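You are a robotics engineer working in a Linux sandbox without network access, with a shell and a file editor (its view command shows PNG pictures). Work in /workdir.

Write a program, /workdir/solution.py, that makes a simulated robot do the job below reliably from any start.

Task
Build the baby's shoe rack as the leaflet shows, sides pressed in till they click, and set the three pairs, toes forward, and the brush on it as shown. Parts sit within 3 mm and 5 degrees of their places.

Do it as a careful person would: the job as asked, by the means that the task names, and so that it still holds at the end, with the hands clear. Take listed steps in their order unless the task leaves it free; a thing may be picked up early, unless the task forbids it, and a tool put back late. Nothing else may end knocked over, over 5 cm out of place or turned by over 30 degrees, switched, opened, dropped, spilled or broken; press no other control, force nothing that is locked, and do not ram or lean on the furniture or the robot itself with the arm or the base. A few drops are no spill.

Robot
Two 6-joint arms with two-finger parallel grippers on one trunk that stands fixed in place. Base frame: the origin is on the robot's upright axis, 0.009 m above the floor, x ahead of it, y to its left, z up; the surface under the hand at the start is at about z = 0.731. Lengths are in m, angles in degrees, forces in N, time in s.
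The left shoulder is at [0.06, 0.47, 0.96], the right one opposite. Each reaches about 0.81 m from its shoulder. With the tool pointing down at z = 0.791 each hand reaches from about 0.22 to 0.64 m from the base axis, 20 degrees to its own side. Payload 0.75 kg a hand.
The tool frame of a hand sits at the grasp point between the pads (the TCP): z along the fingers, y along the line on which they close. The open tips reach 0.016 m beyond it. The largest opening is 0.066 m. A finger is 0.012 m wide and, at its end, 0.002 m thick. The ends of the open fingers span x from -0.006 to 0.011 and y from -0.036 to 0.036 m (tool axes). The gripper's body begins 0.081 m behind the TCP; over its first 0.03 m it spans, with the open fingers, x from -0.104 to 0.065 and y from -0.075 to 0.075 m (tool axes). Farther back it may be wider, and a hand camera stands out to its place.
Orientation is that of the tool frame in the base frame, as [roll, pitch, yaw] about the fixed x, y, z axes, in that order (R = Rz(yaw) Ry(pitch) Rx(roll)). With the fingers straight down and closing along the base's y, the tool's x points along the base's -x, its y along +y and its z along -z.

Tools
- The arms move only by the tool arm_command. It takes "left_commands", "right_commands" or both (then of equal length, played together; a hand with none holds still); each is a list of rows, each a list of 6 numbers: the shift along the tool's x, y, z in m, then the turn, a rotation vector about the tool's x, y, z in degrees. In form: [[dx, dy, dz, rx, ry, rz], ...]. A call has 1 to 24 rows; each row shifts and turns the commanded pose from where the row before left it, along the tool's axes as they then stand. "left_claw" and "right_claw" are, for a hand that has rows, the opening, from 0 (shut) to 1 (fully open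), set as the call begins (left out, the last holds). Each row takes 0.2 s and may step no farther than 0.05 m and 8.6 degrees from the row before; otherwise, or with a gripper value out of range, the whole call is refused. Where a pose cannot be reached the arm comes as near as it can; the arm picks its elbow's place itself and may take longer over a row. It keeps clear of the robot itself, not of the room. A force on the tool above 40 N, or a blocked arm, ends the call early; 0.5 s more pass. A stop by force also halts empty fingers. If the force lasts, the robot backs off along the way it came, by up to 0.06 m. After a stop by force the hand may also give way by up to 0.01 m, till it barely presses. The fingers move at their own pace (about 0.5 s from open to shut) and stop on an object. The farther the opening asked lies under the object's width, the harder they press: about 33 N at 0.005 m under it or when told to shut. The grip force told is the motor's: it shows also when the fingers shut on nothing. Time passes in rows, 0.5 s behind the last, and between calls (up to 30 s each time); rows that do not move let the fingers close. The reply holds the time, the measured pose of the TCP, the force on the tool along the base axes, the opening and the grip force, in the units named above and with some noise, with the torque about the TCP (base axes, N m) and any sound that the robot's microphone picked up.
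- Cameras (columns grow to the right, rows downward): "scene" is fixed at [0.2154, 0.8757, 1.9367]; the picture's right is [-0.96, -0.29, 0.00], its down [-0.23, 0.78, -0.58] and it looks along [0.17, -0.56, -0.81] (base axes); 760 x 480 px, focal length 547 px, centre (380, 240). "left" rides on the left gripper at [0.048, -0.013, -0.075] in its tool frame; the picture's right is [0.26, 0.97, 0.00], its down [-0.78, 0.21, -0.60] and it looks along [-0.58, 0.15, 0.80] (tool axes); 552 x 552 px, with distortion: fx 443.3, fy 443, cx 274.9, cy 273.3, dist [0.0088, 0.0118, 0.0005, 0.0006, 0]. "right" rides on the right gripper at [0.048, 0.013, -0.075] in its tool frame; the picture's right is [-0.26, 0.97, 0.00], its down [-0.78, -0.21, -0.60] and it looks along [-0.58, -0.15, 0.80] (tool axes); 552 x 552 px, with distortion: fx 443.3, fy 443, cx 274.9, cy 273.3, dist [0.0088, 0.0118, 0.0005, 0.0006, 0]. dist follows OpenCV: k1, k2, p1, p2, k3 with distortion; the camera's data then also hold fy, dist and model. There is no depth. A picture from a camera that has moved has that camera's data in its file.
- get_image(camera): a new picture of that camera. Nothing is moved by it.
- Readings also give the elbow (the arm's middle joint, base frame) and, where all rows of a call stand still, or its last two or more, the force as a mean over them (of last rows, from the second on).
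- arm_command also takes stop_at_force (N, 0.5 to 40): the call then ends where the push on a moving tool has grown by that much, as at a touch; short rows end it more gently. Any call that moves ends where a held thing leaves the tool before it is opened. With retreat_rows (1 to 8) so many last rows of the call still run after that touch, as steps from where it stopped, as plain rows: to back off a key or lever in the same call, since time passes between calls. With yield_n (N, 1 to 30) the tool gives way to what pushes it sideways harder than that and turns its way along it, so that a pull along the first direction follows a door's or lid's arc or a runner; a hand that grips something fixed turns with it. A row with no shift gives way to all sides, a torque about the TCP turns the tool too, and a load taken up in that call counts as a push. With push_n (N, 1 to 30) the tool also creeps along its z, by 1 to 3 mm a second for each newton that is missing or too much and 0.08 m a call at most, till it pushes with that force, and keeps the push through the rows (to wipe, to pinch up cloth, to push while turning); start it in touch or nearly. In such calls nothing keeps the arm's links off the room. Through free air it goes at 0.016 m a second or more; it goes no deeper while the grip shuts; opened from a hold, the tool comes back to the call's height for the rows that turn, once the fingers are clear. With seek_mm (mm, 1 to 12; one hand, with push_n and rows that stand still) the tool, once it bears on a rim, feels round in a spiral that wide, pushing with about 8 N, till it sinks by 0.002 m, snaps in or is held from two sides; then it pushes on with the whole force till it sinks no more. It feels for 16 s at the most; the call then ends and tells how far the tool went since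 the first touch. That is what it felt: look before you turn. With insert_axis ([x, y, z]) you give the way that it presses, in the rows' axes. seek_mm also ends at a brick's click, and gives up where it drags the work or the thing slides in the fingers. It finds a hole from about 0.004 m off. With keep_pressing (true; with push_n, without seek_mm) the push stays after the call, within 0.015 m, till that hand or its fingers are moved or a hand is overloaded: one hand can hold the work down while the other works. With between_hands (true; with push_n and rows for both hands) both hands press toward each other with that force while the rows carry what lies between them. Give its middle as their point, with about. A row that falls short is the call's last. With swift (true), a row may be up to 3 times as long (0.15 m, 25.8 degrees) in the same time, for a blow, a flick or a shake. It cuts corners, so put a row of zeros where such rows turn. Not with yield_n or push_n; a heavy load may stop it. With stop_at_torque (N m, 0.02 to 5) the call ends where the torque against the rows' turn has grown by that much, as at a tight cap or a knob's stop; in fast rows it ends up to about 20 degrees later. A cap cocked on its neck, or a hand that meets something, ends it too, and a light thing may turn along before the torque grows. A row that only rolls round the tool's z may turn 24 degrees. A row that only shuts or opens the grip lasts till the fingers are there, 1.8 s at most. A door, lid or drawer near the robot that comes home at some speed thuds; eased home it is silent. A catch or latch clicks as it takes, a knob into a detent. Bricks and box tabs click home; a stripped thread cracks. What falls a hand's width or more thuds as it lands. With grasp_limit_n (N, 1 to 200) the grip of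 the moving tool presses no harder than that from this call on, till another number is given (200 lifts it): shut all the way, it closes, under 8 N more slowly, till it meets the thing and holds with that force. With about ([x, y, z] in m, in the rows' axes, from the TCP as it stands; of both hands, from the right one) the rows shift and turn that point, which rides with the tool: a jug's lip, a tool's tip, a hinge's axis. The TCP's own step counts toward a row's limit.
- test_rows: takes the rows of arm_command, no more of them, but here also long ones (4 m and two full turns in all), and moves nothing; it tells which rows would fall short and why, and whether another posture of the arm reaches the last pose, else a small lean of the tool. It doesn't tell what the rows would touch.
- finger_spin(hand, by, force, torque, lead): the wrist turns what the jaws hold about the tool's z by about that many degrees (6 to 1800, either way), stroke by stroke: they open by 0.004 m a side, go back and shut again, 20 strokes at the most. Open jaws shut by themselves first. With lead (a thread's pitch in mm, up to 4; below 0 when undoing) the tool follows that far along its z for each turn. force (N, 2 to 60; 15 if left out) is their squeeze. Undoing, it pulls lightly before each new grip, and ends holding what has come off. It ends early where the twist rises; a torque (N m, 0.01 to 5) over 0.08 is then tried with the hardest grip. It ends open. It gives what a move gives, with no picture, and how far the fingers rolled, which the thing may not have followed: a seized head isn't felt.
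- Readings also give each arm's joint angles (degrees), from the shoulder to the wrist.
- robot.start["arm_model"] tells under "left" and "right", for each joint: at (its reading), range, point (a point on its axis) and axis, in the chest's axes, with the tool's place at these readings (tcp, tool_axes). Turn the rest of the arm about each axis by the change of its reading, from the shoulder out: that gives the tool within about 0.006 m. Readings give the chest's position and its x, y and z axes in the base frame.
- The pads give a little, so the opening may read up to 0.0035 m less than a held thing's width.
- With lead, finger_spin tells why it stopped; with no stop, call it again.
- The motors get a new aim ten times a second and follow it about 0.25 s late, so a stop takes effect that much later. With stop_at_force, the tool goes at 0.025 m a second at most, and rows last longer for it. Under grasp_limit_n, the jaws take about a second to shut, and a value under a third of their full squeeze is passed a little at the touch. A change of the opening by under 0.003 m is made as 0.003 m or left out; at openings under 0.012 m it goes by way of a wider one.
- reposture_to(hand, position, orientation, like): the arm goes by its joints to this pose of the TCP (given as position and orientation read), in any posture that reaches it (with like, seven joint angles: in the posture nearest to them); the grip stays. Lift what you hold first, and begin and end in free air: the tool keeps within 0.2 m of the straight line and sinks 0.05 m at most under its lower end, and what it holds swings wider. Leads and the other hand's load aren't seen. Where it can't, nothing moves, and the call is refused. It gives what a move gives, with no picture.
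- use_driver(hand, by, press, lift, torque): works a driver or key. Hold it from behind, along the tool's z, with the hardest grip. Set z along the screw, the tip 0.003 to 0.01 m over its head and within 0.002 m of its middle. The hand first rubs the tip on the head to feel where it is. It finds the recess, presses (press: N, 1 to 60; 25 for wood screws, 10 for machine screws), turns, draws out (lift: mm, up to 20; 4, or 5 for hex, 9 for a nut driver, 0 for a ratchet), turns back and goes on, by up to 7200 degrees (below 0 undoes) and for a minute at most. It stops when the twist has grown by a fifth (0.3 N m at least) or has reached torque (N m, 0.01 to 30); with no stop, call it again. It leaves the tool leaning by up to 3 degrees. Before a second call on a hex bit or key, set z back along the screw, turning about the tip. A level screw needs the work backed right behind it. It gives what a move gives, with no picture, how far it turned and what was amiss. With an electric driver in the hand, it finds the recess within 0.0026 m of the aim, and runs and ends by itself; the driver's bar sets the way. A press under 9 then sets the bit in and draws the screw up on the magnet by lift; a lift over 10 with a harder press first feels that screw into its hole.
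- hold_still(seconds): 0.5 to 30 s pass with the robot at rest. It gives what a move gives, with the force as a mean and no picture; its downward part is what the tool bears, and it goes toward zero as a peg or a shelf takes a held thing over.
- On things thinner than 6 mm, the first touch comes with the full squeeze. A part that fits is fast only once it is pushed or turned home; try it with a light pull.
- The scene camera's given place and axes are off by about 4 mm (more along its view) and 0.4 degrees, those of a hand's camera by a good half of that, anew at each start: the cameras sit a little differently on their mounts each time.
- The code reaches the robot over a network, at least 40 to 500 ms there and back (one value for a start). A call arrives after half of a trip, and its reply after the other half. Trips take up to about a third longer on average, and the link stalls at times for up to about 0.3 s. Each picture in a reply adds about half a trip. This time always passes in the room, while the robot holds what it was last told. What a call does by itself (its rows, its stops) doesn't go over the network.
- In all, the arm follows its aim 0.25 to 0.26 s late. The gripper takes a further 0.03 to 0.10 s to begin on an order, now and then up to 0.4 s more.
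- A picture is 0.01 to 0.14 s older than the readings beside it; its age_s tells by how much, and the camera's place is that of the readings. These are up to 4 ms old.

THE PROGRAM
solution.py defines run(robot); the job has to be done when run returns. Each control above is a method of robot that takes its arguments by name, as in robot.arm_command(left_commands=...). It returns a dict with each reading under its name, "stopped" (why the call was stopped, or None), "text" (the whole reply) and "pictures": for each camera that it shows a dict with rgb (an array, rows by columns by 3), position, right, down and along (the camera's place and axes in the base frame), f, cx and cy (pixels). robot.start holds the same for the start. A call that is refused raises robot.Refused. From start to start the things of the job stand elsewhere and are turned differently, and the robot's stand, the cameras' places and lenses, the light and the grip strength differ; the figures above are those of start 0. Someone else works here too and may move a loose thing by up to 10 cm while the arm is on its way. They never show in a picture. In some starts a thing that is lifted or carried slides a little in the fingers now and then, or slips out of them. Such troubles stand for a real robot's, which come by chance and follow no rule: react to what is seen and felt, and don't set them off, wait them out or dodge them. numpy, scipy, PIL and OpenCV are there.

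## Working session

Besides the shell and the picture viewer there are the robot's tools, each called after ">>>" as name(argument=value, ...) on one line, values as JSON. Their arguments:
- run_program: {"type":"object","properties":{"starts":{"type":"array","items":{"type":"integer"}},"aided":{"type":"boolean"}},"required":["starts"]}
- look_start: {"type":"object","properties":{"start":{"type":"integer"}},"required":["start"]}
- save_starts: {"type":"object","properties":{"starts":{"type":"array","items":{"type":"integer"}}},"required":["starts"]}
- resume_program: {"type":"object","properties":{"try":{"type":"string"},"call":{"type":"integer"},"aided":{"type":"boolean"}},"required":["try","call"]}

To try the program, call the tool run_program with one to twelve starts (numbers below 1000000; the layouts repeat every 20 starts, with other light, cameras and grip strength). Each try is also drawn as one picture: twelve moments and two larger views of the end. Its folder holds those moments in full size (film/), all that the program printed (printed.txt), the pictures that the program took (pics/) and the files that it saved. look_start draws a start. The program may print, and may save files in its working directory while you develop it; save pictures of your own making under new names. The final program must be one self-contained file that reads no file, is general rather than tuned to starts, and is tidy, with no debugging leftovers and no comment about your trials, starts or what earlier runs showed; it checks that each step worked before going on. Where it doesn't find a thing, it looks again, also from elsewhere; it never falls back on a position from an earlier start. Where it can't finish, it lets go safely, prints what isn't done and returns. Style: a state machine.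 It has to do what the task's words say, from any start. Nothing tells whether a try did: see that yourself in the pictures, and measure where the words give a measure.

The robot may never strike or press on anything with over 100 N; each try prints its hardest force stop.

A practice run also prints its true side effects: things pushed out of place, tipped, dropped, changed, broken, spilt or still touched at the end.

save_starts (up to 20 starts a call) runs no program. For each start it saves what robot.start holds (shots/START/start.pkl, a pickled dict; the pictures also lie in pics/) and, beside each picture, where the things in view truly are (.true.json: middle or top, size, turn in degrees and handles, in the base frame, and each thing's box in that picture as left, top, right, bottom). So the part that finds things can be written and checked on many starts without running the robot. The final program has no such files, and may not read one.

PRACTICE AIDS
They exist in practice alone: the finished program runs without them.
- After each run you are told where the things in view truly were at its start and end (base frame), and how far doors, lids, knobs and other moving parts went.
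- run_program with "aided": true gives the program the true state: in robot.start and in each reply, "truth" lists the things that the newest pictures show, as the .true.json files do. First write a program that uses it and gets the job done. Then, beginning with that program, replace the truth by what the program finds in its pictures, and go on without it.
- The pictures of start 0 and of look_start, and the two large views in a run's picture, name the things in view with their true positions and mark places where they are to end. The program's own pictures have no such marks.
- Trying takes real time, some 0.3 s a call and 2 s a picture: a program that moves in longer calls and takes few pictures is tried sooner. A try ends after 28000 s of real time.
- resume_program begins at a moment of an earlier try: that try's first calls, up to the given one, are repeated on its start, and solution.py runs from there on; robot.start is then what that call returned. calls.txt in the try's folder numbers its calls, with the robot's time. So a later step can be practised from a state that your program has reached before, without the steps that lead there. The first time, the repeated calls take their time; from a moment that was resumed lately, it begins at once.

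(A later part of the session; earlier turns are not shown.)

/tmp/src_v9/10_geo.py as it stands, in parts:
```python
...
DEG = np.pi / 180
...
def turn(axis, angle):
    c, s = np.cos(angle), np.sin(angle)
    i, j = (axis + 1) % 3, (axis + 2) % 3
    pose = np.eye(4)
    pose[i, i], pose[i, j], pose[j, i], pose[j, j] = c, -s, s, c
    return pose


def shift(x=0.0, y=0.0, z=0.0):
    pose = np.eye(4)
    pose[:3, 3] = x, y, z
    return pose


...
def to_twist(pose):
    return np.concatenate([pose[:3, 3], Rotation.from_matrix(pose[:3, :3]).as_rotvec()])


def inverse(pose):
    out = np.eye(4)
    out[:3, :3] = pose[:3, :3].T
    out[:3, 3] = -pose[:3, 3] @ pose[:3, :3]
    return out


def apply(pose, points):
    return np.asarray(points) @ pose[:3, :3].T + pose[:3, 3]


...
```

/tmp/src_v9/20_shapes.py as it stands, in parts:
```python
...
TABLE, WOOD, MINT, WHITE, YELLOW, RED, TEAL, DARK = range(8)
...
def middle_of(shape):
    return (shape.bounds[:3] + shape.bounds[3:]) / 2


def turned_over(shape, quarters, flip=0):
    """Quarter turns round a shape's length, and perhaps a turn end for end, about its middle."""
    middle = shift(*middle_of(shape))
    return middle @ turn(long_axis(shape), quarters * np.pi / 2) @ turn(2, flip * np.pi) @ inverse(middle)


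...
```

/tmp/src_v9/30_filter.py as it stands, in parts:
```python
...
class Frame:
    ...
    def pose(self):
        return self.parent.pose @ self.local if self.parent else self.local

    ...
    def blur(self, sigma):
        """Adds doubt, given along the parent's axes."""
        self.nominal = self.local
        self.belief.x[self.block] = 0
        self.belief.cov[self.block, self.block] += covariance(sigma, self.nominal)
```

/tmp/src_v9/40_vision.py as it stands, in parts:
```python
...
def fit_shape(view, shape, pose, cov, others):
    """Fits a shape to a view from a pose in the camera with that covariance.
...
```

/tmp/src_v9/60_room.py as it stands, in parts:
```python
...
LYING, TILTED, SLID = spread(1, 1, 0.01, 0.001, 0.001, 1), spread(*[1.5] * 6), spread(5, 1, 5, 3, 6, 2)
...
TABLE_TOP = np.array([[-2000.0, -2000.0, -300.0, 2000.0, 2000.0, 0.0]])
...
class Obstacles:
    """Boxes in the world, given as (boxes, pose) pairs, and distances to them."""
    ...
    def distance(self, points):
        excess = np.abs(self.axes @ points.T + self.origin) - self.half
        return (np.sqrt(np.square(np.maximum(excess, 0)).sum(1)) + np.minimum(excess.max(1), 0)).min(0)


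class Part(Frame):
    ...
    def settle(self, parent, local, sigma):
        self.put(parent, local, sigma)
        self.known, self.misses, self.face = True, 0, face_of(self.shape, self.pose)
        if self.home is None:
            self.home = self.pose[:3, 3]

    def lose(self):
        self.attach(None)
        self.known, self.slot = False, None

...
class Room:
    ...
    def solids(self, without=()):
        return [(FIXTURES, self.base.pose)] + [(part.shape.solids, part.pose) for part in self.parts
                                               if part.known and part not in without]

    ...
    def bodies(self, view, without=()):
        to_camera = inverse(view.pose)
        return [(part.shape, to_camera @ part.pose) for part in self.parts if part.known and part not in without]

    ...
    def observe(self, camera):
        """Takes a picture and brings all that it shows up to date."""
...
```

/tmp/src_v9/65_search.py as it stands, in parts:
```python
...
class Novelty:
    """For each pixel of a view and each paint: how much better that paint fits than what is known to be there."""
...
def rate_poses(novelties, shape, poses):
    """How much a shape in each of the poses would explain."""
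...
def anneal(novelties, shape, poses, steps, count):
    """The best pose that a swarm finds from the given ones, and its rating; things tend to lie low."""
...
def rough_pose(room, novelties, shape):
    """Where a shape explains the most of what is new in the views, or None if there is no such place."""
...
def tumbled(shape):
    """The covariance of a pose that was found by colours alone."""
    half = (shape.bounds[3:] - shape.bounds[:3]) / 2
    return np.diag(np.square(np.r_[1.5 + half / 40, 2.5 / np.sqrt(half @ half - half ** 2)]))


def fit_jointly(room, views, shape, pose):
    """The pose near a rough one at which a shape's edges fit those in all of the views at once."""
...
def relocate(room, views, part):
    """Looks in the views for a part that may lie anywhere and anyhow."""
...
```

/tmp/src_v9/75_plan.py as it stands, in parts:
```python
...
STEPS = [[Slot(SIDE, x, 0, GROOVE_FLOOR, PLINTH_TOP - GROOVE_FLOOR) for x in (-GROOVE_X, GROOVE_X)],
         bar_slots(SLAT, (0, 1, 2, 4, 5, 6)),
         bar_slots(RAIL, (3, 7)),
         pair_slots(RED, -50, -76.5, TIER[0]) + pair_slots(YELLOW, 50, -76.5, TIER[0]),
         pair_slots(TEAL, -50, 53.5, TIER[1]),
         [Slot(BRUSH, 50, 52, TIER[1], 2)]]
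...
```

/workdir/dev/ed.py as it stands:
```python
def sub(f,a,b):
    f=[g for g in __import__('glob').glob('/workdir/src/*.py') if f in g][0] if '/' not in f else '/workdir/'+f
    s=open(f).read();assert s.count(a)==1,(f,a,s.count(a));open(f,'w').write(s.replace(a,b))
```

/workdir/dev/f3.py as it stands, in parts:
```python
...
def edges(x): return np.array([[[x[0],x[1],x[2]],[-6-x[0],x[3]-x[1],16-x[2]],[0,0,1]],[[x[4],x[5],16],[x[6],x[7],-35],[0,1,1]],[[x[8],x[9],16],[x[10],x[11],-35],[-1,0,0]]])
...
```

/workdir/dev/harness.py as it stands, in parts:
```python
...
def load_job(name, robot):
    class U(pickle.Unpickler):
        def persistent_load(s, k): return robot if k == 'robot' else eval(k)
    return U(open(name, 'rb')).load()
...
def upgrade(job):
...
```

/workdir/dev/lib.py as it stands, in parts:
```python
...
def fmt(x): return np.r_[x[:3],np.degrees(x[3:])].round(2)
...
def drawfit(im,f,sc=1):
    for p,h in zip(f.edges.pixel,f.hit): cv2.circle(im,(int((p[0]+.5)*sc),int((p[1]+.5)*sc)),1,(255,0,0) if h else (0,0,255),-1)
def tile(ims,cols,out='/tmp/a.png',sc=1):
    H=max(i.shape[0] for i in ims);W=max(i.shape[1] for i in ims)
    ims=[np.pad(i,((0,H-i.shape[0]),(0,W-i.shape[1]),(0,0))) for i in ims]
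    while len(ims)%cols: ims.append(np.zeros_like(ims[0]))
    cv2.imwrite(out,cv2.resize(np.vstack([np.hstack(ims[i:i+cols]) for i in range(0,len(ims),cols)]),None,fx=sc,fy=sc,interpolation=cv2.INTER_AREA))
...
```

```bash
cd /workdir/dev; cat > f301.py <<'E'
from lib import *
class Pics:
    class Refused(Exception): pass
    def get_image(s,camera):
        return {'pictures':{camera:{**json.load(open(s.f[:-3]+'json')),'rgb':cv2.imread(s.f)[:,:,::-1]}}}
def setup():
    rb=Pics();job=load_job('/workdir/runs/046_start301/end.pkl',rb);upgrade(job);R=job.room
    shoe=[p for p in R.pieces if p.slot is STEPS[4][1]][0];shoe.lose();b=R.pieces[-1];b.lose()
    b.settle(None,shift(351,574)@turn(2,-108*DEG),LYING*[8,8,1,1,1,3]);R.plinth.blur(LYING*[1.5,1.5,0,0,0,.4])
    for p in R.pieces:
        if p.slot and p.shape.name=='shoe': p.blur(LYING*[1.5,1.5,1,1,1,2])
    V={}
    for f in sorted(glob.glob('/workdir/runs/045_start301/pics/1???_*.png')):
        n,c=f.split('/')[-1][:-4].split('_')
        if int(n)>=1064:
            for a in R.arms: a.gap=66;a.tool.q=a.rest
            rb.f=f;V[int(n)]=R.observe(R.arms[c=='right'].camera)
    return job,R,shoe,V
if __name__=='__main__':
    import lib
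    _n=lib.note;lib.note=lambda *a:None if 'view' in a[0] or 'rack' in a[0] else _n(*a)
    job,R,shoe,V=setup();print(sorted(V))
    for a,b,c in((1064,1068,1074),(1076,1109,1109),(1111,1113,1113),(1115,1146,1153),(1155,1159,1166),(1168,1199,1207)):
        print('---',a,b,c);vs=[v for n,v in V.items() if a<=n<=b];rough_pose(R,[Novelty(R,v) for v in vs],shoe.shape)
        vs=[v for n,v in V.items() if a<=n<=c];relocate(R,vs,shoe);print(shoe.known,fmt(to_twist(shoe.pose)),shoe.face);shoe.lose()
    ims=[]
    for n in(1066,1068,1151,1153,1162,1164):
        N=Novelty(R,V[n]);ims.append(np.uint8(V[n].rgb[::2,::2,::-1]))
        for k in(TEAL,WHITE): ims.append(cv2.resize(np.uint8(np.clip(128+50*N.gain[...,[k]*3],0,255)),(276,276)))
    tile(ims,6)
E
python3 f301.py; grep -n "class Palette" -A48 ../src/40_vision.py; sed -n 1,25p ../src/20_shapes.py
```

```text
[1064, 1066, 1068, 1070, 1072, 1074, 1076, 1080, 1082, 1084, 1087, 1089, 1091, 1093, 1096, 1098, 1100, 1102, 1104, 1106, 1109, 1111, 1113, 1115, 1117, 1121, 1123, 1125, 1127, 1129, 1131, 1133, 1135, 1138, 1140, 1143, 1146, 1149, 1151, 1153, 1155, 1157, 1159, 1162, 1164, 1166, 1168, 1170, 1172, 1175, 1177, 1179, 1181, 1184, 1186, 1188, 1190, 1193, 1197, 1199, 1201, 1205, 1207]
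--- 1064 1068 1074
rough shoe [494.017  84.065  15.122] 0.1220731
rough shoe [548.623 119.173  47.165] -0.037330937
finds (-0.16 0.00 False) (-0.20 0.00 False) (-0.20 0.00 False)
False [473.87 124.82 100.07  -0.21   0.18 -75.04] 0
--- 1076 1109 1109
rough shoe [459.955   0.014   4.714] -0.05378319
rough shoe [425.274  -8.105   3.212] -0.02090051
finds (-0.09 0.08 False) (-0.13 0.05 False) (-0.23 0.01 False)
False [473.87 124.82 100.07  -0.21   0.18 -75.04] 0
--- 1111 1113 1113
rough shoe [525.188 122.301  28.547] 0.04737462
rough shoe [525.584 119.149  29.14 ] 0.04416092
finds
False [473.87 124.82 100.07  -0.21   0.18 -75.04] 0
--- 1115 1146 1153
rough shoe [517.512  87.683  33.75 ] 0.068203926
rough shoe [498.175  85.037  87.793] 0.587057
finds (0.43 0.59 False) (0.43 0.53 True) (0.41 0.49 False)
False [473.87 124.82 100.07  -0.21   0.18 -75.04] 0
--- 1155 1159 1166
rough shoe [504.519  48.96   25.776] 0.15131612
rough shoe [498.33   90.921  98.738] 0.4205184
finds (0.23 0.48 True) (0.21 0.38 True) (0.18 0.36 False)
False [473.87 124.82 100.07  -0.21   0.18 -75.04] 0
--- 1168 1199 1207
rough shoe [453.411  87.853  16.1  ] 0.085771576
rough shoe [525.345  50.964  45.798] -0.055616867
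finds (-0.23 0.00 False) (-0.25 0.02 False) (-0.40 0.01 False)
False [473.87 124.82 100.07  -0.21   0.18 -75.04] 0
5:class Palette:
6-    """What each paint looks like to one camera: log(R/G), log(B/G) and log brightness."""
7-
8-    def __init__(self):
9-        self.mean = np.array([[-0.18, 0.12, 4.5], [0.2, -0.38, 4.9], [-0.25, -0.2, 5.0], [0.03, -0.08, 5.1],
10-                              [0.22, -1.15, 4.8], [0.95, -0.05, 4.3], [-0.7, -0.03, 4.5], [0.02, -0.05, 3.6]])
11-        self.sigma = np.array([[0.09, 0.1, 0.45], [0.1, 0.15, 0.5], [0.1, 0.1, 0.4], [0.05, 0.08, 0.35],
12-                               [0.15, 0.25, 0.5], [0.25, 0.25, 0.5], [0.18, 0.15, 0.5], [0.09, 0.1, 0.35]])
13-        self.learned = np.zeros(len(self.mean))
14-
15-    @staticmethod
16-    def features(rgb):
17-        red, green, blue = np.moveaxis(np.log(rgb.astype(np.float32) + 6), -1, 0)
18-        return np.stack([red - green, blue - green, (red + green + blue) / 3], -1)
19-
20-    def classify(self, rgb):
21-        """The probability of each paint, along a new last axis."""
22-        features = self.features(rgb)
23-        weight = np.stack([(1 + np.square((features - mean) / sigma).sum(-1) / 8) ** -5.5 / sigma.prod()
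24-                           for mean, sigma in zip(np.float32(self.mean), np.float32(self.sigma))], -1)
25-        return weight / weight.sum(-1, keepdims=True)
26-
27-    def learn(self, paint, rgb):
28-        if len(rgb) >= 20:
29-            self.learned[paint] += 1
30-            rate = max(0.1, 1 / (self.learned[paint] + 0.3))
31-            change = rate * (np.median(self.features(rgb), 0) - self.mean[paint])
32-            self.mean[paint] += change
33-            if paint in (TABLE, WOOD, MINT):
34-                self.mean[self.learned == 0] += change / 3
35-
36-
37-class View:
38-    """One picture without its lens distortion, with the camera's frame and palette."""
39-
40-    def __init__(self, picture, camera):
41-        self.camera = camera
42-        self.focal = np.array([picture["f"], picture.get("fy", picture["f"])], float)
43-        self.centre = np.array([picture["cx"], picture["cy"]]) - 0.5
44-        rgb = np.ascontiguousarray(picture["rgb"], np.uint8)
45-        if picture.get("dist") is not None:
46-            matrix = np.vstack([np.column_stack([np.diag(self.focal), self.centre]), UP])
47-            rgb = cv2.undistort(rgb, matrix, np.array(picture["dist"], float))
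48-        self.rgb = rgb
49-        self.chances, self.fits = None, {}
50-        self.follow_camera()
51-
52-    def follow_camera(self):
53-        self.pose = self.camera.frame.pose


# ------------------------------------------------------------------ shapes

TABLE, WOOD, MINT, WHITE, YELLOW, RED, TEAL, DARK = range(8)
GROOVE_X, GROOVE_FLOOR, PLINTH_TOP = 105.0, 5.4, 16.0
NOTCH_Y = (-110.0, -78.0, -46.0, -14.0, 20.0, 52.0, 84.0, 116.0)
STEP_HEIGHT = (40.0, 95.0)
TIER = GROOVE_FLOOR + np.array(STEP_HEIGHT)
HOLDER_X, HOLDER_FLOOR = 24.0, 5.0
# How well one fit can tell the pose of a shape with exact edges, and of one that is only roughly modelled.
FINE, ROUGH = spread(0.12, 0.12, 0.15, 0.06, 0.06, 0.04), spread(0.35, 0.4, 0.6, 0.8, 2, 0.6)


class BoxShape:
    """A body made of boxes, each (x0, x1, y0, y1, z0, z1, paint, edge radii)."""

    def __init__(self, name, *boxes, error=FINE):
        self.name, self.error = name, error
        self.boxes = np.array([box[0:6:2] + box[1:6:2] for box in boxes], float)
        self.paints = np.array([box[6] for box in boxes])
        self.paint = self.paints[0]
        self.bounds = np.concatenate([self.boxes[:, :3].min(0), self.boxes[:, 3:].max(0)])
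        self.solids = self.bounds[None]
        rows = np.array([row for box, given in zip(self.boxes, boxes)
```

View /tmp/a.png

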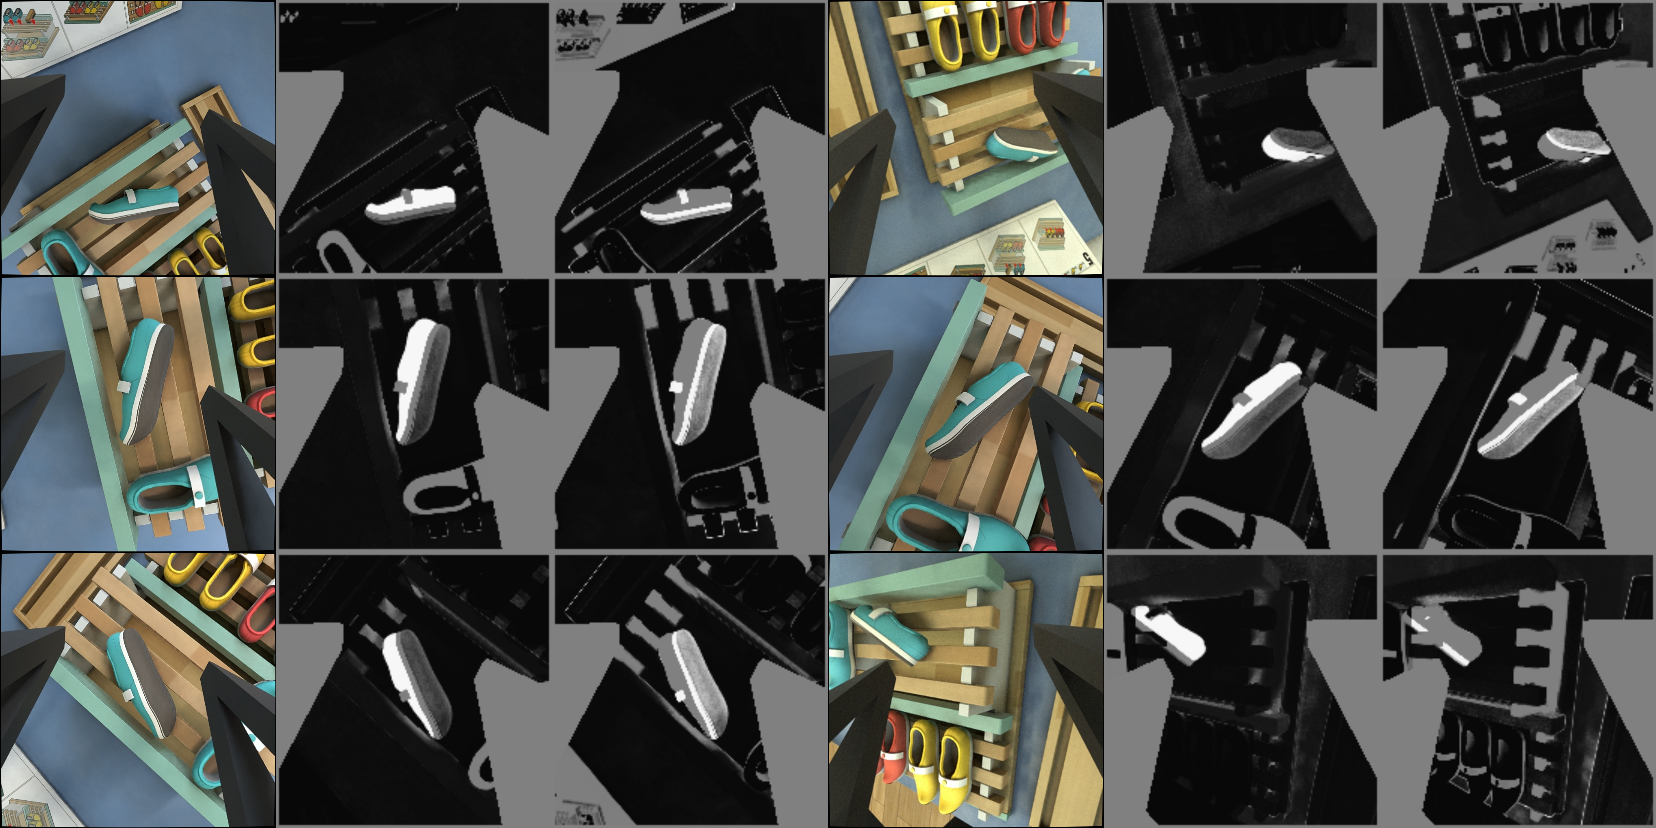

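```bash
cd /workdir/dev; sed -n 95,257p ../src/40_vision.py; sed -n 55,70p ../src/20_shapes.py; cat > g301.py <<'E'
from f301 import *
import lib
_n=lib.note;lib.note=lambda *a:None if 'view' in a[0] or 'rack' in a[0] else _n(*a)
job,R,shoe,V=setup()
vs=[v for n,v in V.items() if 1115<=n<=1153];F=[]
R.adopt=lambda views,finds,parts:F.extend(finds)
relocate(R,vs,shoe);F.sort(key=lambda f:-f.quality)
ims=[]
for f in F[:2]:
    print(f.quality,f.share,f.shape.curve,fmt(to_twist(inverse(R.plinth.pose)@f.pose)),(inverse(R.plinth.pose)@f.pose)[2])
    for n in(1066,1149,1151,1153,1164):
        v=V[n];fit=fit_shape(v,f.shape,inverse(v.pose)@f.pose,tumbled(f.shape)/9,R.bodies(v));im=cv2.resize(np.uint8(v.rgb[:,:,::-1]),None,fx=1.5,fy=1.5);drawfit(im,fit,1.5);print(n,fit.share,fit.count,fmt(fit.twist))
        c=(fit.edges.pixel.mean(0)*1.5).astype(int);im=np.pad(im,((170,170),(170,170),(0,0)));ims.append(im[c[1]:c[1]+340,c[0]:c[0]+340])
tile(ims,5)
E
python3 g301.py
```

```text
def cast(rays, bodies):
    """Depth and paint of what camera rays meet; bodies are (shape, pose in the camera)."""
    depth, paint = np.full(len(rays), np.inf), np.full(len(rays), TABLE)

    def entry(boxes, origin, slope):
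        low, high = (boxes[:, :3] - origin) * slope[:, None], (boxes[:, 3:] - origin) * slope[:, None]
        near, far = np.minimum(low, high).max(2), np.maximum(low, high).min(2)
        return np.where((near < far) & (far > 0), near, np.inf)

    for shape, pose in bodies:
        origin, slope = inverse(pose)[:3, 3], 1 / (rays @ pose[:3, :3] + 1e-12)
        which = np.flatnonzero(entry(shape.bounds[None], origin, slope)[:, 0] < depth)
        if len(which):
            near = entry(shape.boxes, origin, slope[which])
            nearer = near.min(1) < depth[which]
            depth[which[nearer]], paint[which[nearer]] = near.min(1)[nearer], shape.paints[near.argmin(1)][nearer]
    return depth, paint


def expected_edges(view, shape, pose, others):
    """Where a shape at a pose in the camera should show edges, and how they move with it."""
    line = shape.outline(inverse(pose)[:3, 3])
    point = apply(pose, line.point)
    pixel = view.pixels(point)
    along = view.pixels(point + 0.1 * line.along @ pose[:3, :3].T) - pixel
    normal = unit(along)[:, ::-1] * [1, -1]
    normal *= np.sign(((view.pixels(point + 0.1 * line.out @ pose[:3, :3].T) - pixel) * normal).sum(1))[:, None]
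    keep = (point[:, 2] > 25) & (norm(along) * point[:, 2] > 0.03 * view.focal[0])
    keep = np.flatnonzero(keep & (sample(view.clear, pixel, cv2.INTER_NEAREST) > 0))
    probe = apply(pose, line.probe[keep])
    beside = view.pixels(probe) + np.reshape([0.02, 3.0, -3.0], (3, 1, 1)) * normal[keep]
    rays = view.rays(beside.reshape(-1, 2))
    depth, paint = (v.reshape(3, -1) for v in cast(rays, others))
    seen = (depth[[0, 2]] > probe[:, 2] - 2).all(0) & (depth[1] > probe[:, 2] - 6)
    if isinstance(shape, BoxShape):
        own_depth, own_paint = (v.reshape(3, -1) for v in cast(rays, [(shape, pose)]))
        seen &= own_depth[0] > probe[:, 2] - 1
        paint = np.where(own_depth < depth, own_paint, paint)
    keep, beyond = keep[seen], paint[1][seen]
    point, normal = point[keep], normal[keep]
    lever = normal * view.focal / point[:, 2:]
    lever = np.column_stack([lever, -(lever * point[:, :2]).sum(1) / point[:, 2]]) @ pose[:3, :3]
    return Record(pixel=pixel[keep], normal=normal, paint=line.paint[keep], beyond=beyond,
                  crease=line.crease[keep], point=line.point[keep],
                  motion=np.hstack([lever, np.cross(line.point[keep], lever)]))


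def found_edges(view, edges, reach):
    """The likeliest colour steps along each edge's normal: their offsets and their merits."""
    steps = np.arange(-reach - 4, reach + 4.1, 0.5)
    grid = edges.pixel[:, None] + steps[:, None] * edges.normal[:, None]
    along = (edges.normal[:, ::-1] * [1.3, -1.3])[:, None]
    colour = sum(np.float32(sample(view.rgb, grid + k * along)) for k in (-1, 0, 1)) / 3
    slope = norm(gaussian_filter1d(colour, 1.5, axis=1, order=1))
    colour = gaussian_filter1d(colour, 1.2, axis=1)
    strength = slope / (colour.mean(2) + 25)
    peak = (slope > np.roll(slope, 1, 1)) & (slope >= np.roll(slope, -1, 1)) & (strength > 0.008)
    peak &= (np.abs(steps) <= reach) & (sample(view.clear, grid, cv2.INTER_NEAREST) > 0)
    row, at = np.nonzero(peak)
    inside, outside = colour[row, at - 4], colour[row, at + 4]
    own, beyond, each = edges.paint[row], edges.beyond[row], np.arange(len(row))
    within, without = view.camera.palette.classify(np.array([inside, outside]))
    contrast = np.where(own == beyond, np.where(inside.sum(1) > outside.sum(1), 1.0, 0.5),
                        1 - 0.6 * without[each, own])
    merit, offset = np.zeros(peak.shape), np.zeros(peak.shape)
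    merit[row, at] = np.tanh(strength[row, at] / 0.035) * np.sqrt(within[each, own]) * contrast
    before, top, after = slope[row, at - 1], slope[row, at], slope[row, at + 1]
    offset[row, at] = steps[at] + 0.25 * (before - after) / (before - 2 * top + after)
    best = np.argsort(-merit, 1)[:, :3 if reach < 12 else 6]
    return np.take_along_axis(offset, best, 1), np.take_along_axis(merit, best, 1)


def search_twist(motion, offset, merit, width, most=140):
    """Anneals a swarm of whitened twists toward the one that explains the most edges."""
    random = np.random.default_rng(0)
    rows = random.permutation(len(motion))[:most]
    motion, offset, merit = (np.float32(v[rows]) for v in (motion, offset, merit))
    swarm = 1.2 * random.standard_normal((1500 if width > 12 else 200, 6))
    blur = width / 2.5
    while True:
        miss = (np.float32(swarm) @ motion.T)[:, None] - offset.T
        score = (merit.T / (1 + np.square(miss / max(blur, 1.0)))).max(1).mean(1) - 0.004 * np.square(swarm).sum(1)
        elite = swarm[np.argsort(-score)[:16]]
        if blur < 1.0:
            return elite[0]
        step = np.linalg.cholesky(np.linalg.inv(6 * np.eye(6) + 6 * motion.T @ motion / len(motion) / blur ** 2))
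        swarm = np.vstack([elite, np.repeat(elite, 14, 0) + random.standard_normal((224, 6)) @ step.T])
        blur *= 0.65


# Round a bar's notch, as shares of its half width and half height: where each face may show it, and the face.
NOTCH_PROBES = np.array([[[0, *turn(2, quarter * np.pi / 2)[:2, :2] @ point] for point in ((side, 1), (0, 1))]
                         for quarter in range(4) for side in (-1, 1)])


def notch_votes(view, shape, pose, others):
    """For a bar at a pose in the camera: how much its notches look turned by 0 to 3 quarters round its length."""
    half, votes = np.array([0, 8, shape.bounds[5] / 2]), np.zeros(4)
    for x, (corner, face) in itertools.product((-GROOVE_X, GROOVE_X), NOTCH_PROBES):
        spot = corner * half - 4.5 * (corner - face) + [x, 0, half[2]]
        points = apply(pose, spot + np.outer([-13, -10, 10, 13, -3, 0, 3], [1, 0, 0]))
        pixels, sight = view.pixels(points), unit(inverse(pose)[:3, 3] - spot)
        size = sight @ face * view.focal[0] / max(points[5, 2], 25)
        if size > 0.5 and sample(view.clear, pixels, cv2.INTER_NEAREST).all() \
                and (cast(view.rays(pixels), others)[0] > points[:, 2]).all():
            colour = np.log(sample(view.rgb, pixels) + 12.0)
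            contrast = norm(colour[4:, None] - colour[:4]).min(1).max()
            faces = np.r_[-corner[2], corner[1], corner[2], -corner[1]]
            votes += min(size, 1.5) * np.clip(contrast / 0.25 - 1, -1, 1) * faces
    return votes


def plainness(edges):
    """How surely each edge shows: creases, like paints and edges in the shade of a foot count less."""
    return np.where(edges.crease | (edges.paint == edges.beyond) | (edges.point[:, 2] < 4), 0.25, 1.0)


def misses_ends(shape, fit):
    """Whether a fit lacks the ends of a shape, as when that was moved along its length."""
    weight = (np.abs(unit(fit.edges.motion[:, :3])[:, long_axis(shape)]) > 0.5) * plainness(fit.edges)
    return weight.sum() >= 3 and np.average(fit.hit, weights=weight) < 0.3


def softening(information, shape):
    """The factor that keeps one fit from claiming more than the model of a shape is good for."""
    return np.linalg.inv(np.eye(6) + information * np.square(shape.error))


def fit_shape(view, shape, pose, cov, others):
    """Fits a shape to a view from a pose in the camera with that covariance.

    Gives None if too little of it is in sight, else the share of its edges that were found
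    and the measured twist in information form.
    """
    root = np.linalg.cholesky(cov + np.diag(np.square(shape.error)))
    twist = np.zeros(6)
    for stage in range(4):
        edges = expected_edges(view, shape, pose @ from_twist(twist), others)
        if len(edges.pixel) < 10:
            return None
        motion = edges.motion @ root
        width = np.percentile(norm(motion), 90)
        offset, merit = found_edges(view, edges, 4 if stage else int(min(3 * width + 3, 130)))
        offset += (edges.motion @ twist)[:, None]
        state = search_twist(motion, offset, merit, width) if stage == 0 and width > 1.5 \
            else np.linalg.solve(root, twist)
        precision = np.where(edges.crease, 0.3, 1.0) / (0.25 + 0.006 * len(motion))
        for tolerance in (2.0, 1.4, 1.0, 0.8):
            miss = offset - (motion @ state)[:, None]
            agreement = merit / (1 + np.square(miss / tolerance) / 2) ** 2
            target, weight = offset[range(len(miss)), agreement.argmax(1)], agreement.max(1) * precision
            state = np.linalg.solve(np.eye(6) + motion.T * weight @ motion, motion.T * weight @ target)
        moved, twist = np.abs(edges.motion @ (root @ state - twist)).max(), root @ state
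        if moved < 2.5:
            break
    hit = ((np.abs(miss) < 1.0 + 0.5 * norm(edges.motion[:, :3])[:, None]) & (merit > 0.25)).any(1)
    information, pull = edges.motion.T * weight @ edges.motion, edges.motion.T * weight @ target
    soften, plain = softening(information, shape), plainness(edges)
    return Record(share=np.average(hit, weights=plain), count=plain.sum(), twist=twist, surprise=norm(state),
                  information=soften @ information, pull=soften @ pull, edges=edges, hit=hit,
                  quality=agreement.max(1).mean())
        steepness = np.where(crease, np.minimum(on_face, on_flank), np.maximum(on_face, on_flank))
        keep = (steepness > np.minimum(0.15, distance / 2400)) & ~(self.close_only & (distance > 135))
        return Record(point=point[keep], probe=self.point[keep], along=along[keep], out=out[keep],
                      paint=self.edge_paint[keep], crease=crease[keep])


# Cross-sections of a shoe's upper, toe first: y, middle x, half width, lower z, upper z.
SHOE_SECTIONS = np.array([
    [-50.7, 6.8, 1.5, 15.4, 22.7], [-49.0, 6.4, 7.1, 14.4, 21.7], [-43.0, 5.6, 11.9, 12.3, 19.9],
    [-33.0, 4.2, 15.4, 9.4, 18.2], [-20.0, 2.6, 17.7, 7.3, 19.9], [-6.0, 1.2, 15.3, 6.6, 24.8],
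    [10.0, 0.1, 14.3, 7.1, 30.0], [27.0, -0.6, 14.0, 8.4, 30.8], [41.0, -0.8, 12.5, 10.5, 29.4],
    [48.5, -0.9, 9.5, 11.9, 27.3], [52.1, -1.0, 2.0, 12.6, 24.1]])
# Its strap: both y, middle x, half width, lower z, upper z; then the roundness of upper and strap.
SHOE_STRAP = np.array([-9.4, -1.0, -0.2, 17.6, 8.0, 32.2, 0.47, 0.88])


rough shoe [499.275  88.541  94.868] 0.65262246
finds (0.41 0.51 False) (0.40 0.56 False) (0.37 0.55 True)
0.41075888558297646 0.5074626865671642 -1 [ 14.63  67.95  66.46 -87.63 -57.56 -84.94] [ 1.    -0.002 -0.03  66.456]
1066 0.125 32.0 [ 0.03  0.13 -0.13 -0.38  0.23 -0.05]Traceback (most recent call last):
  File "/workdir/dev/g301.py", line 12, in <module>
    v=V[n];fit=fit_shape(v,f.shape,inverse(v.pose)@f.pose,tumbled(f.shape)/9,R.bodies(v));im=cv2.resize(np.uint8(v.rgb[:,:,::-1]),None,fx=1.5,fy=1.5);drawfit(im,fit,1.5);print(n,fit.share,fit.count,fmt(fit.twist))
                                                                                                                                                      ~~~~~~~^^^^^^^^^^^^
  File "/workdir/dev/lib.py", line 10, in drawfit
    for p,h in zip(f.edges.pixel,f.hit): cv2.circle(im,(int((p[0]+.5)*sc),int((p[1]+.5)*sc)),1,(255,0,0) if h else (0,0,255),-1)
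                   ^^^^^^^
AttributeError: 'NoneType' object has no attribute 'edges'
```

View /tmp/a.png

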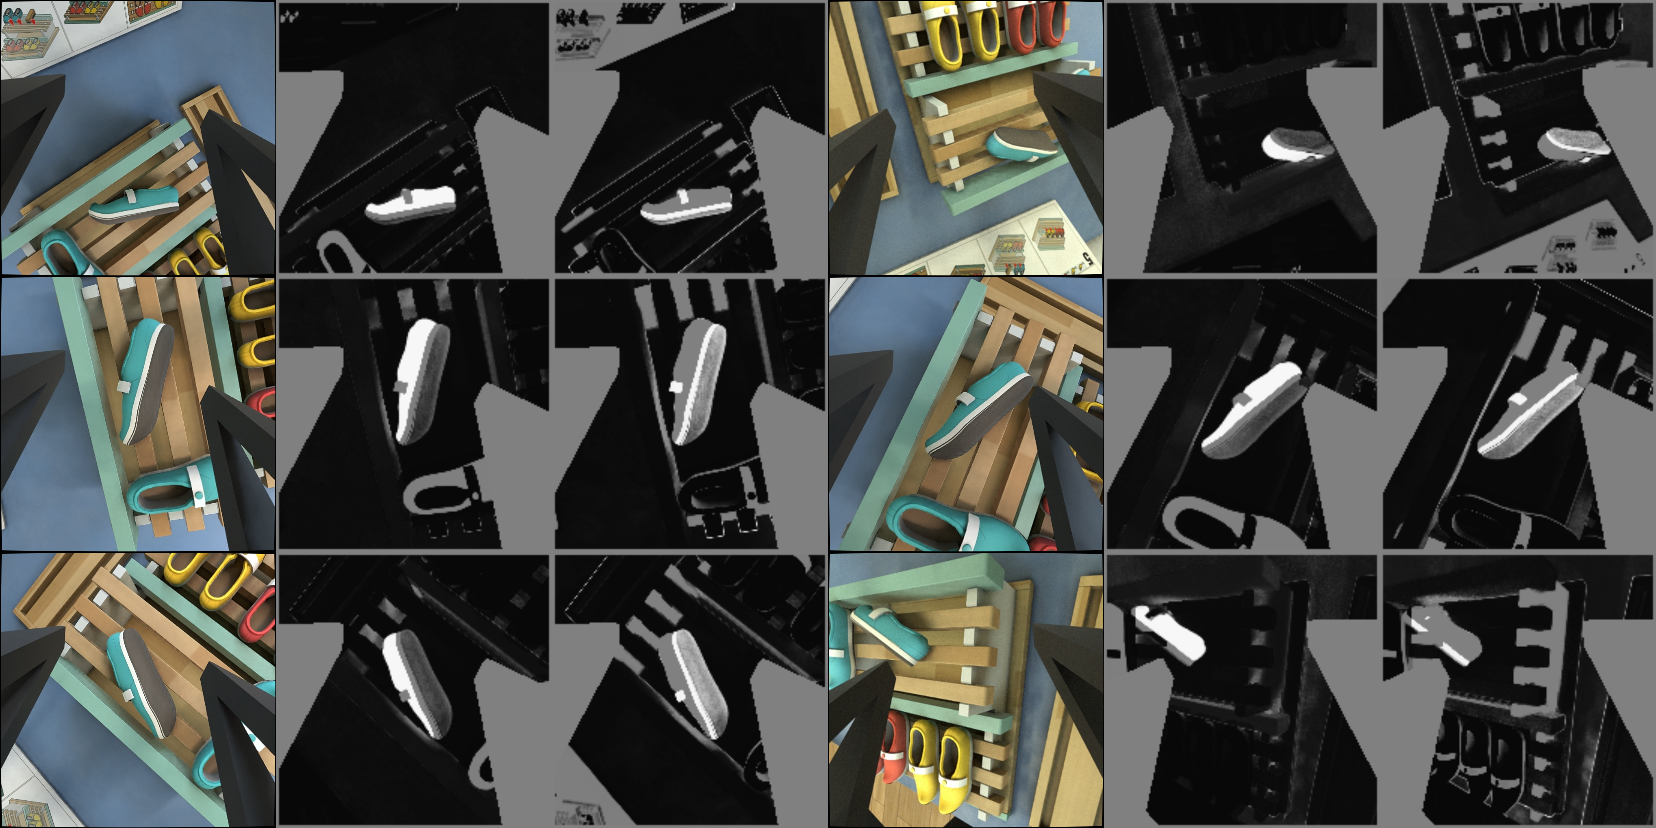

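```bash
cd /workdir/dev; python3 - <<'E'
from ed import sub
sub('65_search','''def anneal(novelties, shape, poses, steps, count):
    """The best pose that a swarm finds from the given ones, and its rating; things tend to lie low."""
    random, middle = np.random.default_rng(0), shift(*middle_of(shape))
    half = (shape.bounds[3:] - shape.bounds[:3]) / 2
''','''def anneal(room, novelties, shape, poses, steps, count):
    """The best pose that a swarm finds from the given ones, and its rating; things tend to lie close on others."""
    random, middle = np.random.default_rng(0), shift(*middle_of(shape))
    half, ground = (shape.bounds[3:] - shape.bounds[:3]) / 2, Obstacles([(TABLE_TOP, np.eye(4)), *room.solids()])
''')
sub('65_search','''        rating = rate_poses(novelties, shape, poses)
        elite = poses[np.argsort(0.005 * (poses @ middle)[:, 2, 3] - rating)[:count // 10]]
''','''        rating, height = rate_poses(novelties, shape, poses), ground.distance((poses @ middle)[:, :3, 3])
        elite = poses[np.argsort(0.005 * np.abs(height - half.min()) - rating)[:count // 10]]
''')
sub('65_search','anneal(novelties, shape, poses, (9','anneal(room, novelties, shape, poses, (9')
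sub('65_search','''        starts = [anneal(novelties, shape, pose[None] @ way, (4, 3, 2.5, 2, 1.5, 1, 0.7), 80)[0] for way in turns]
''','''        starts = [anneal(room, novelties, shape, pose[None] @ way, (4, 3, 2.5, 2, 1.5, 1, 0.7), 80)[0] for way in turns]
''')
E
python3 f301.py; sed -i 's/;im=cv2.resize(np.uint8(v.rgb\[:,:,::-1\]),None,fx=1.5,fy=1.5);drawfit/\n        if not fit: continue\n        im=cv2.resize(np.uint8(v.rgb[:,:,::-1]),None,fx=1.5,fy=1.5);drawfit/' g301.py; python3 g301.py
```

```text
[1064, 1066, 1068, 1070, 1072, 1074, 1076, 1080, 1082, 1084, 1087, 1089, 1091, 1093, 1096, 1098, 1100, 1102, 1104, 1106, 1109, 1111, 1113, 1115, 1117, 1121, 1123, 1125, 1127, 1129, 1131, 1133, 1135, 1138, 1140, 1143, 1146, 1149, 1151, 1153, 1155, 1157, 1159, 1162, 1164, 1166, 1168, 1170, 1172, 1175, 1177, 1179, 1181, 1184, 1186, 1188, 1190, 1193, 1197, 1199, 1201, 1205, 1207]
--- 1064 1068 1074
rough shoe [495.376  91.398 122.047] 0.5577225
rough shoe [509.583  90.032  76.526] 0.046010613
finds (-0.16 0.00 False) (-0.20 0.00 False) (-0.20 0.00 False)
False [473.87 124.82 100.07  -0.21   0.18 -75.04] 0
--- 1076 1109 1109
rough shoe [496.392  90.288 120.461] 0.20079571
rough shoe [498.811  92.825 120.753] 0.1992676
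finds (0.39 0.51 False) (0.38 0.56 False) (0.35 0.60 True)
False [473.87 124.82 100.07  -0.21   0.18 -75.04] 0
--- 1111 1113 1113
rough shoe [491.232  77.107 113.224] 0.07797886
rough shoe [517.304  82.345  81.847] 0.06072662
finds (0.00 0.00 False) (0.00 0.00 False) (0.00 0.00 False)
False [473.87 124.82 100.07  -0.21   0.18 -75.04] 0
--- 1115 1146 1153
rough shoe [490.3    63.851 115.02 ] 0.25287896
rough shoe [494.709  85.036  96.413] 0.60369
finds (0.37 0.65 True) (0.31 0.45 True) (0.31 0.46 True)
False [473.87 124.82 100.07  -0.21   0.18 -75.04] 0
--- 1155 1159 1166
rough shoe [501.142  91.005 117.193] 0.23861042
rough shoe [498.119  93.372 104.562] 0.4365071
finds (0.25 0.53 True) (0.25 0.47 True) (0.24 0.36 True)
False [473.87 124.82 100.07  -0.21   0.18 -75.04] 0
--- 1168 1199 1207
rough shoe [490.317  88.193 112.869] 0.4052331
rough shoe [504.68   93.207 109.794] 0.18312946
finds (0.37 0.61 True) (0.35 0.61 True) (0.28 0.44 False)
False [473.87 124.82 100.07  -0.21   0.18 -75.04] 0
rough shoe [496.26   85.921  93.148] 0.62567616
finds (0.41 0.52 False) (0.39 0.52 False) (0.33 0.51 True)
0.4139949912647296 0.5151515151515151 -1 [ 14.62  67.95  66.45 -87.6  -57.55 -84.93] [ 1.    -0.002 -0.03  66.445]
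1066 0.125 32.0 [ 0.03  0.13 -0.14 -0.37  0.24 -0.05]
1151 0.5925925925925926 27.0 [ 0.13  0.1  -0.03  0.11  0.37  0.19]
1153 0.46153846153846156 39.0 [ 0.01 -0.1   0.84 -0.78 -2.43  0.15]
1164 0.14285714285714285 28.0 [-0.06 -0.04  0.45  0.09 -1.31  0.01]
0.3930234387948054 0.515625 -1 [ 14.55  67.96  66.47 -87.44 -57.45 -85.09] [ 1.    -0.001 -0.026 66.472]
1066 0.08333333333333333 24.0 [ 0.08  0.13 -0.42 -0.63  1.29 -0.08]
1151 0.5925925925925926 27.0 [ 0.13  0.16 -0.03  0.14  0.27  0.22]
1153 0.46153846153846156 39.0 [ 0.1   0.03  0.87 -0.77 -1.98  0.02]
1164 0.13793103448275862 29.0 [-0.07 -0.03  0.48  0.12 -1.42  0.01]
```

View /tmp/a.png

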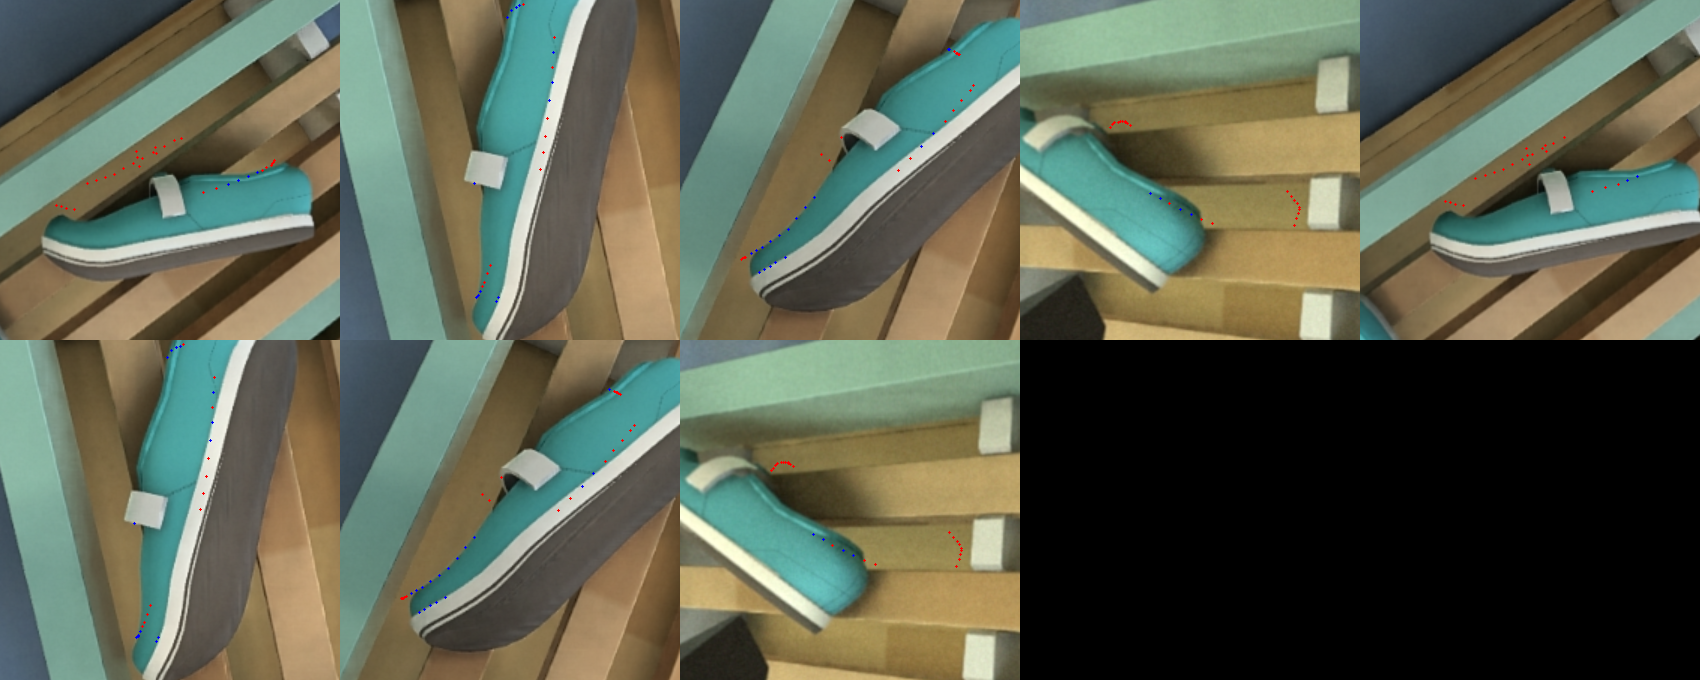

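```bash
cd /workdir/dev; grep -n "def laid_flat" -A16 ../src/20_shapes.py; grep -n "def turned_over" -A8 ../src/20_shapes.py;grep -n "def variants_of" -A5 ../src/20_shapes.py; cat > h301.py <<'E'
from f301 import *
import lib
_n=lib.note;lib.note=lambda *a:None if 'view' in a[0] or 'rack' in a[0] else _n(*a)
job,R,shoe,V=setup()
ns=(1066,1068,1135,1149,1151,1153,1162,1164,1166,1181);vs=[V[n] for n in ns];N=[Novelty(R,v) for v in vs];sh=shoe.shape
p=rough_pose(R,N,sh);C=[]
for q in range(4):
  for fl in range(2):
    a,r=anneal(R,N,sh,p[None]@turned_over(sh,q,fl),(4,3,3,2.5,2,2,1.5,1,1,.7),200);b=fit_jointly(R,vs,sh,a)
    F=[fit_shape(v,sh,inverse(v.pose)@b,tumbled(sh)/9,R.bodies(v)) for v in vs];s=np.array([f.share if f else 0 for f in F]);print(q,fl,round(r,2),fmt(to_twist(inverse(a)@b)),s.round(2));C.append((s.mean(),b,F))
_,b,F=max(C,key=lambda c:c[0]);print(inverse(R.plinth.pose)@b,apply(b,middle_of(sh)));np.save('/tmp/true301.npy',b);ims=[]
for v,fit in zip(vs,F):
    if not fit: continue
    im=cv2.resize(np.uint8(v.rgb[:,:,::-1]),None,fx=1.3,fy=1.3);drawfit(im,fit,1.3)
    c=(fit.edges.pixel.mean(0)*1.3).astype(int);im=np.pad(im,((170,170),(170,170),(0,0)));ims.append(im[c[1]:c[1]+340,c[0]:c[0]+340])
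tile(ims,5)
E
python3 h301.py
```

```text
189:def laid_flat(shape, pose):
190-    """The nearest pose in which a shape lies flat on the table, the plinth or a tier."""
191-    rest = resting(shape, face_of(shape, pose))
192-    centre, offset = apply(pose, middle_of(shape)), apply(rest, middle_of(shape))
193-    level = min((0, PLINTH_TOP, *TIER), key=lambda level: abs(centre[2] - offset[2] - level))
194-    return shift(*centre[:2], level) @ turn(2, heading(pose @ inverse(rest))) @ shift(*-offset[:2]) @ rest
195-
196-
197-# The finger on the +y side with the gripper shut, in the tool frame: its hull, and the three
198-# edges that its camera sees against the room (start, way, outward direction).
199-FINGER_HULL = np.array([[x, y, z] for z, xs, ys in ((16, (-1.6, 8.5), (0, 1.9)), (-26, (-17, 16.8), (4.3, 20.2)),
200-                                                    (-42, (-23, 24), (6, 24)), (-62, (-18, 19), (8, 24)))
201-                        for x in xs for y in ys])
202-FINGER_EDGES = np.array([[[8.63, 0.04, 16.26], [-10.13, -0.18, -0.36], [0, 0, 1]],
203-                         [[8.29, 1.98, 15.82], [7.03, 15.34, -35.06], [0, 1, 1]],
204-                         [[-1.63, -0.12, 15.9], [-12.77, 3.6, -34.9], [-1, 0, 0]]])
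205-FINGERTIP = np.array([3.5, 0.0, 16.0])
172:def turned_over(shape, quarters, flip=0):
173-    """Quarter turns round a shape's length, and perhaps a turn end for end, about its middle."""
174-    middle = shift(*middle_of(shape))
175-    return middle @ turn(long_axis(shape), quarters * np.pi / 2) @ turn(2, flip * np.pi) @ inverse(middle)
176-
177-
178-@functools.cache
179-def resting(shape, face):
180-    """The pose of a shape that lies on the table after `face` quarter turns round its length."""
159:def variants_of(shape):
160-    """The shapes that look like this one at first sight."""
161-    return [SHOES[shape.paint, curve] for curve in (1, -1)] if shape.name == "shoe" else [shape]
162-
163-
164-def long_axis(shape):
rough shoe [496.99   93.174 105.969] 1.2572942
0 0 1.29 [ 1.34  2.13 -3.91  1.84 10.51  3.77] [0.7  0.4  0.55 0.58 0.58 0.69 0.64 0.42 0.61 0.52]
0 1 0.83 [ 6.06 -1.67 -0.58 -0.59 -5.92  5.  ] [0.33 0.22 0.16 0.08 0.17 0.24 0.17 0.56 0.21 0.57]
1 0 1.22 [ 6.36  1.85 -3.6   3.48 -9.73  7.39] [0.7  0.54 0.55 0.46 0.76 0.72 0.72 0.7  0.49 0.77]
1 1 0.73 [-5.15 -2.99  2.22 -0.42 -0.37  3.26] [0.5  0.22 0.16 0.   0.23 0.2  0.21 0.42 0.02 0.62]
2 0 0.4 [-10.86   8.64   0.35   8.59 -17.9    6.93] [0.26 0.54 0.38 0.3  0.38 0.29 0.36 0.43 0.29 0.43]
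2 1 0.17 [ 3.01 -6.53  1.21 -2.04  1.04 -1.99] [0.25 0.   0.09 0.   0.34 0.19 0.17 0.   0.   0.33]
3 0 0.89 [-2.34  2.75 -0.48 -4.15 17.58 -2.26] [0.3  0.58 0.62 0.56 0.76 0.74 0.82 0.51 0.62 0.32]
3 1 0.29 [ 4.27  4.38 -4.22  0.26  6.46  7.91] [0.   0.   0.   0.   0.   0.   0.   0.75 0.   0.  ]
[[  0.224   0.876   0.427  11.847]
 [  0.394  -0.482   0.782  62.387]
 [  0.892  -0.007  -0.453 120.715]
 [  0.      0.      0.      1.   ]] [504.776  88.713 112.588]
```

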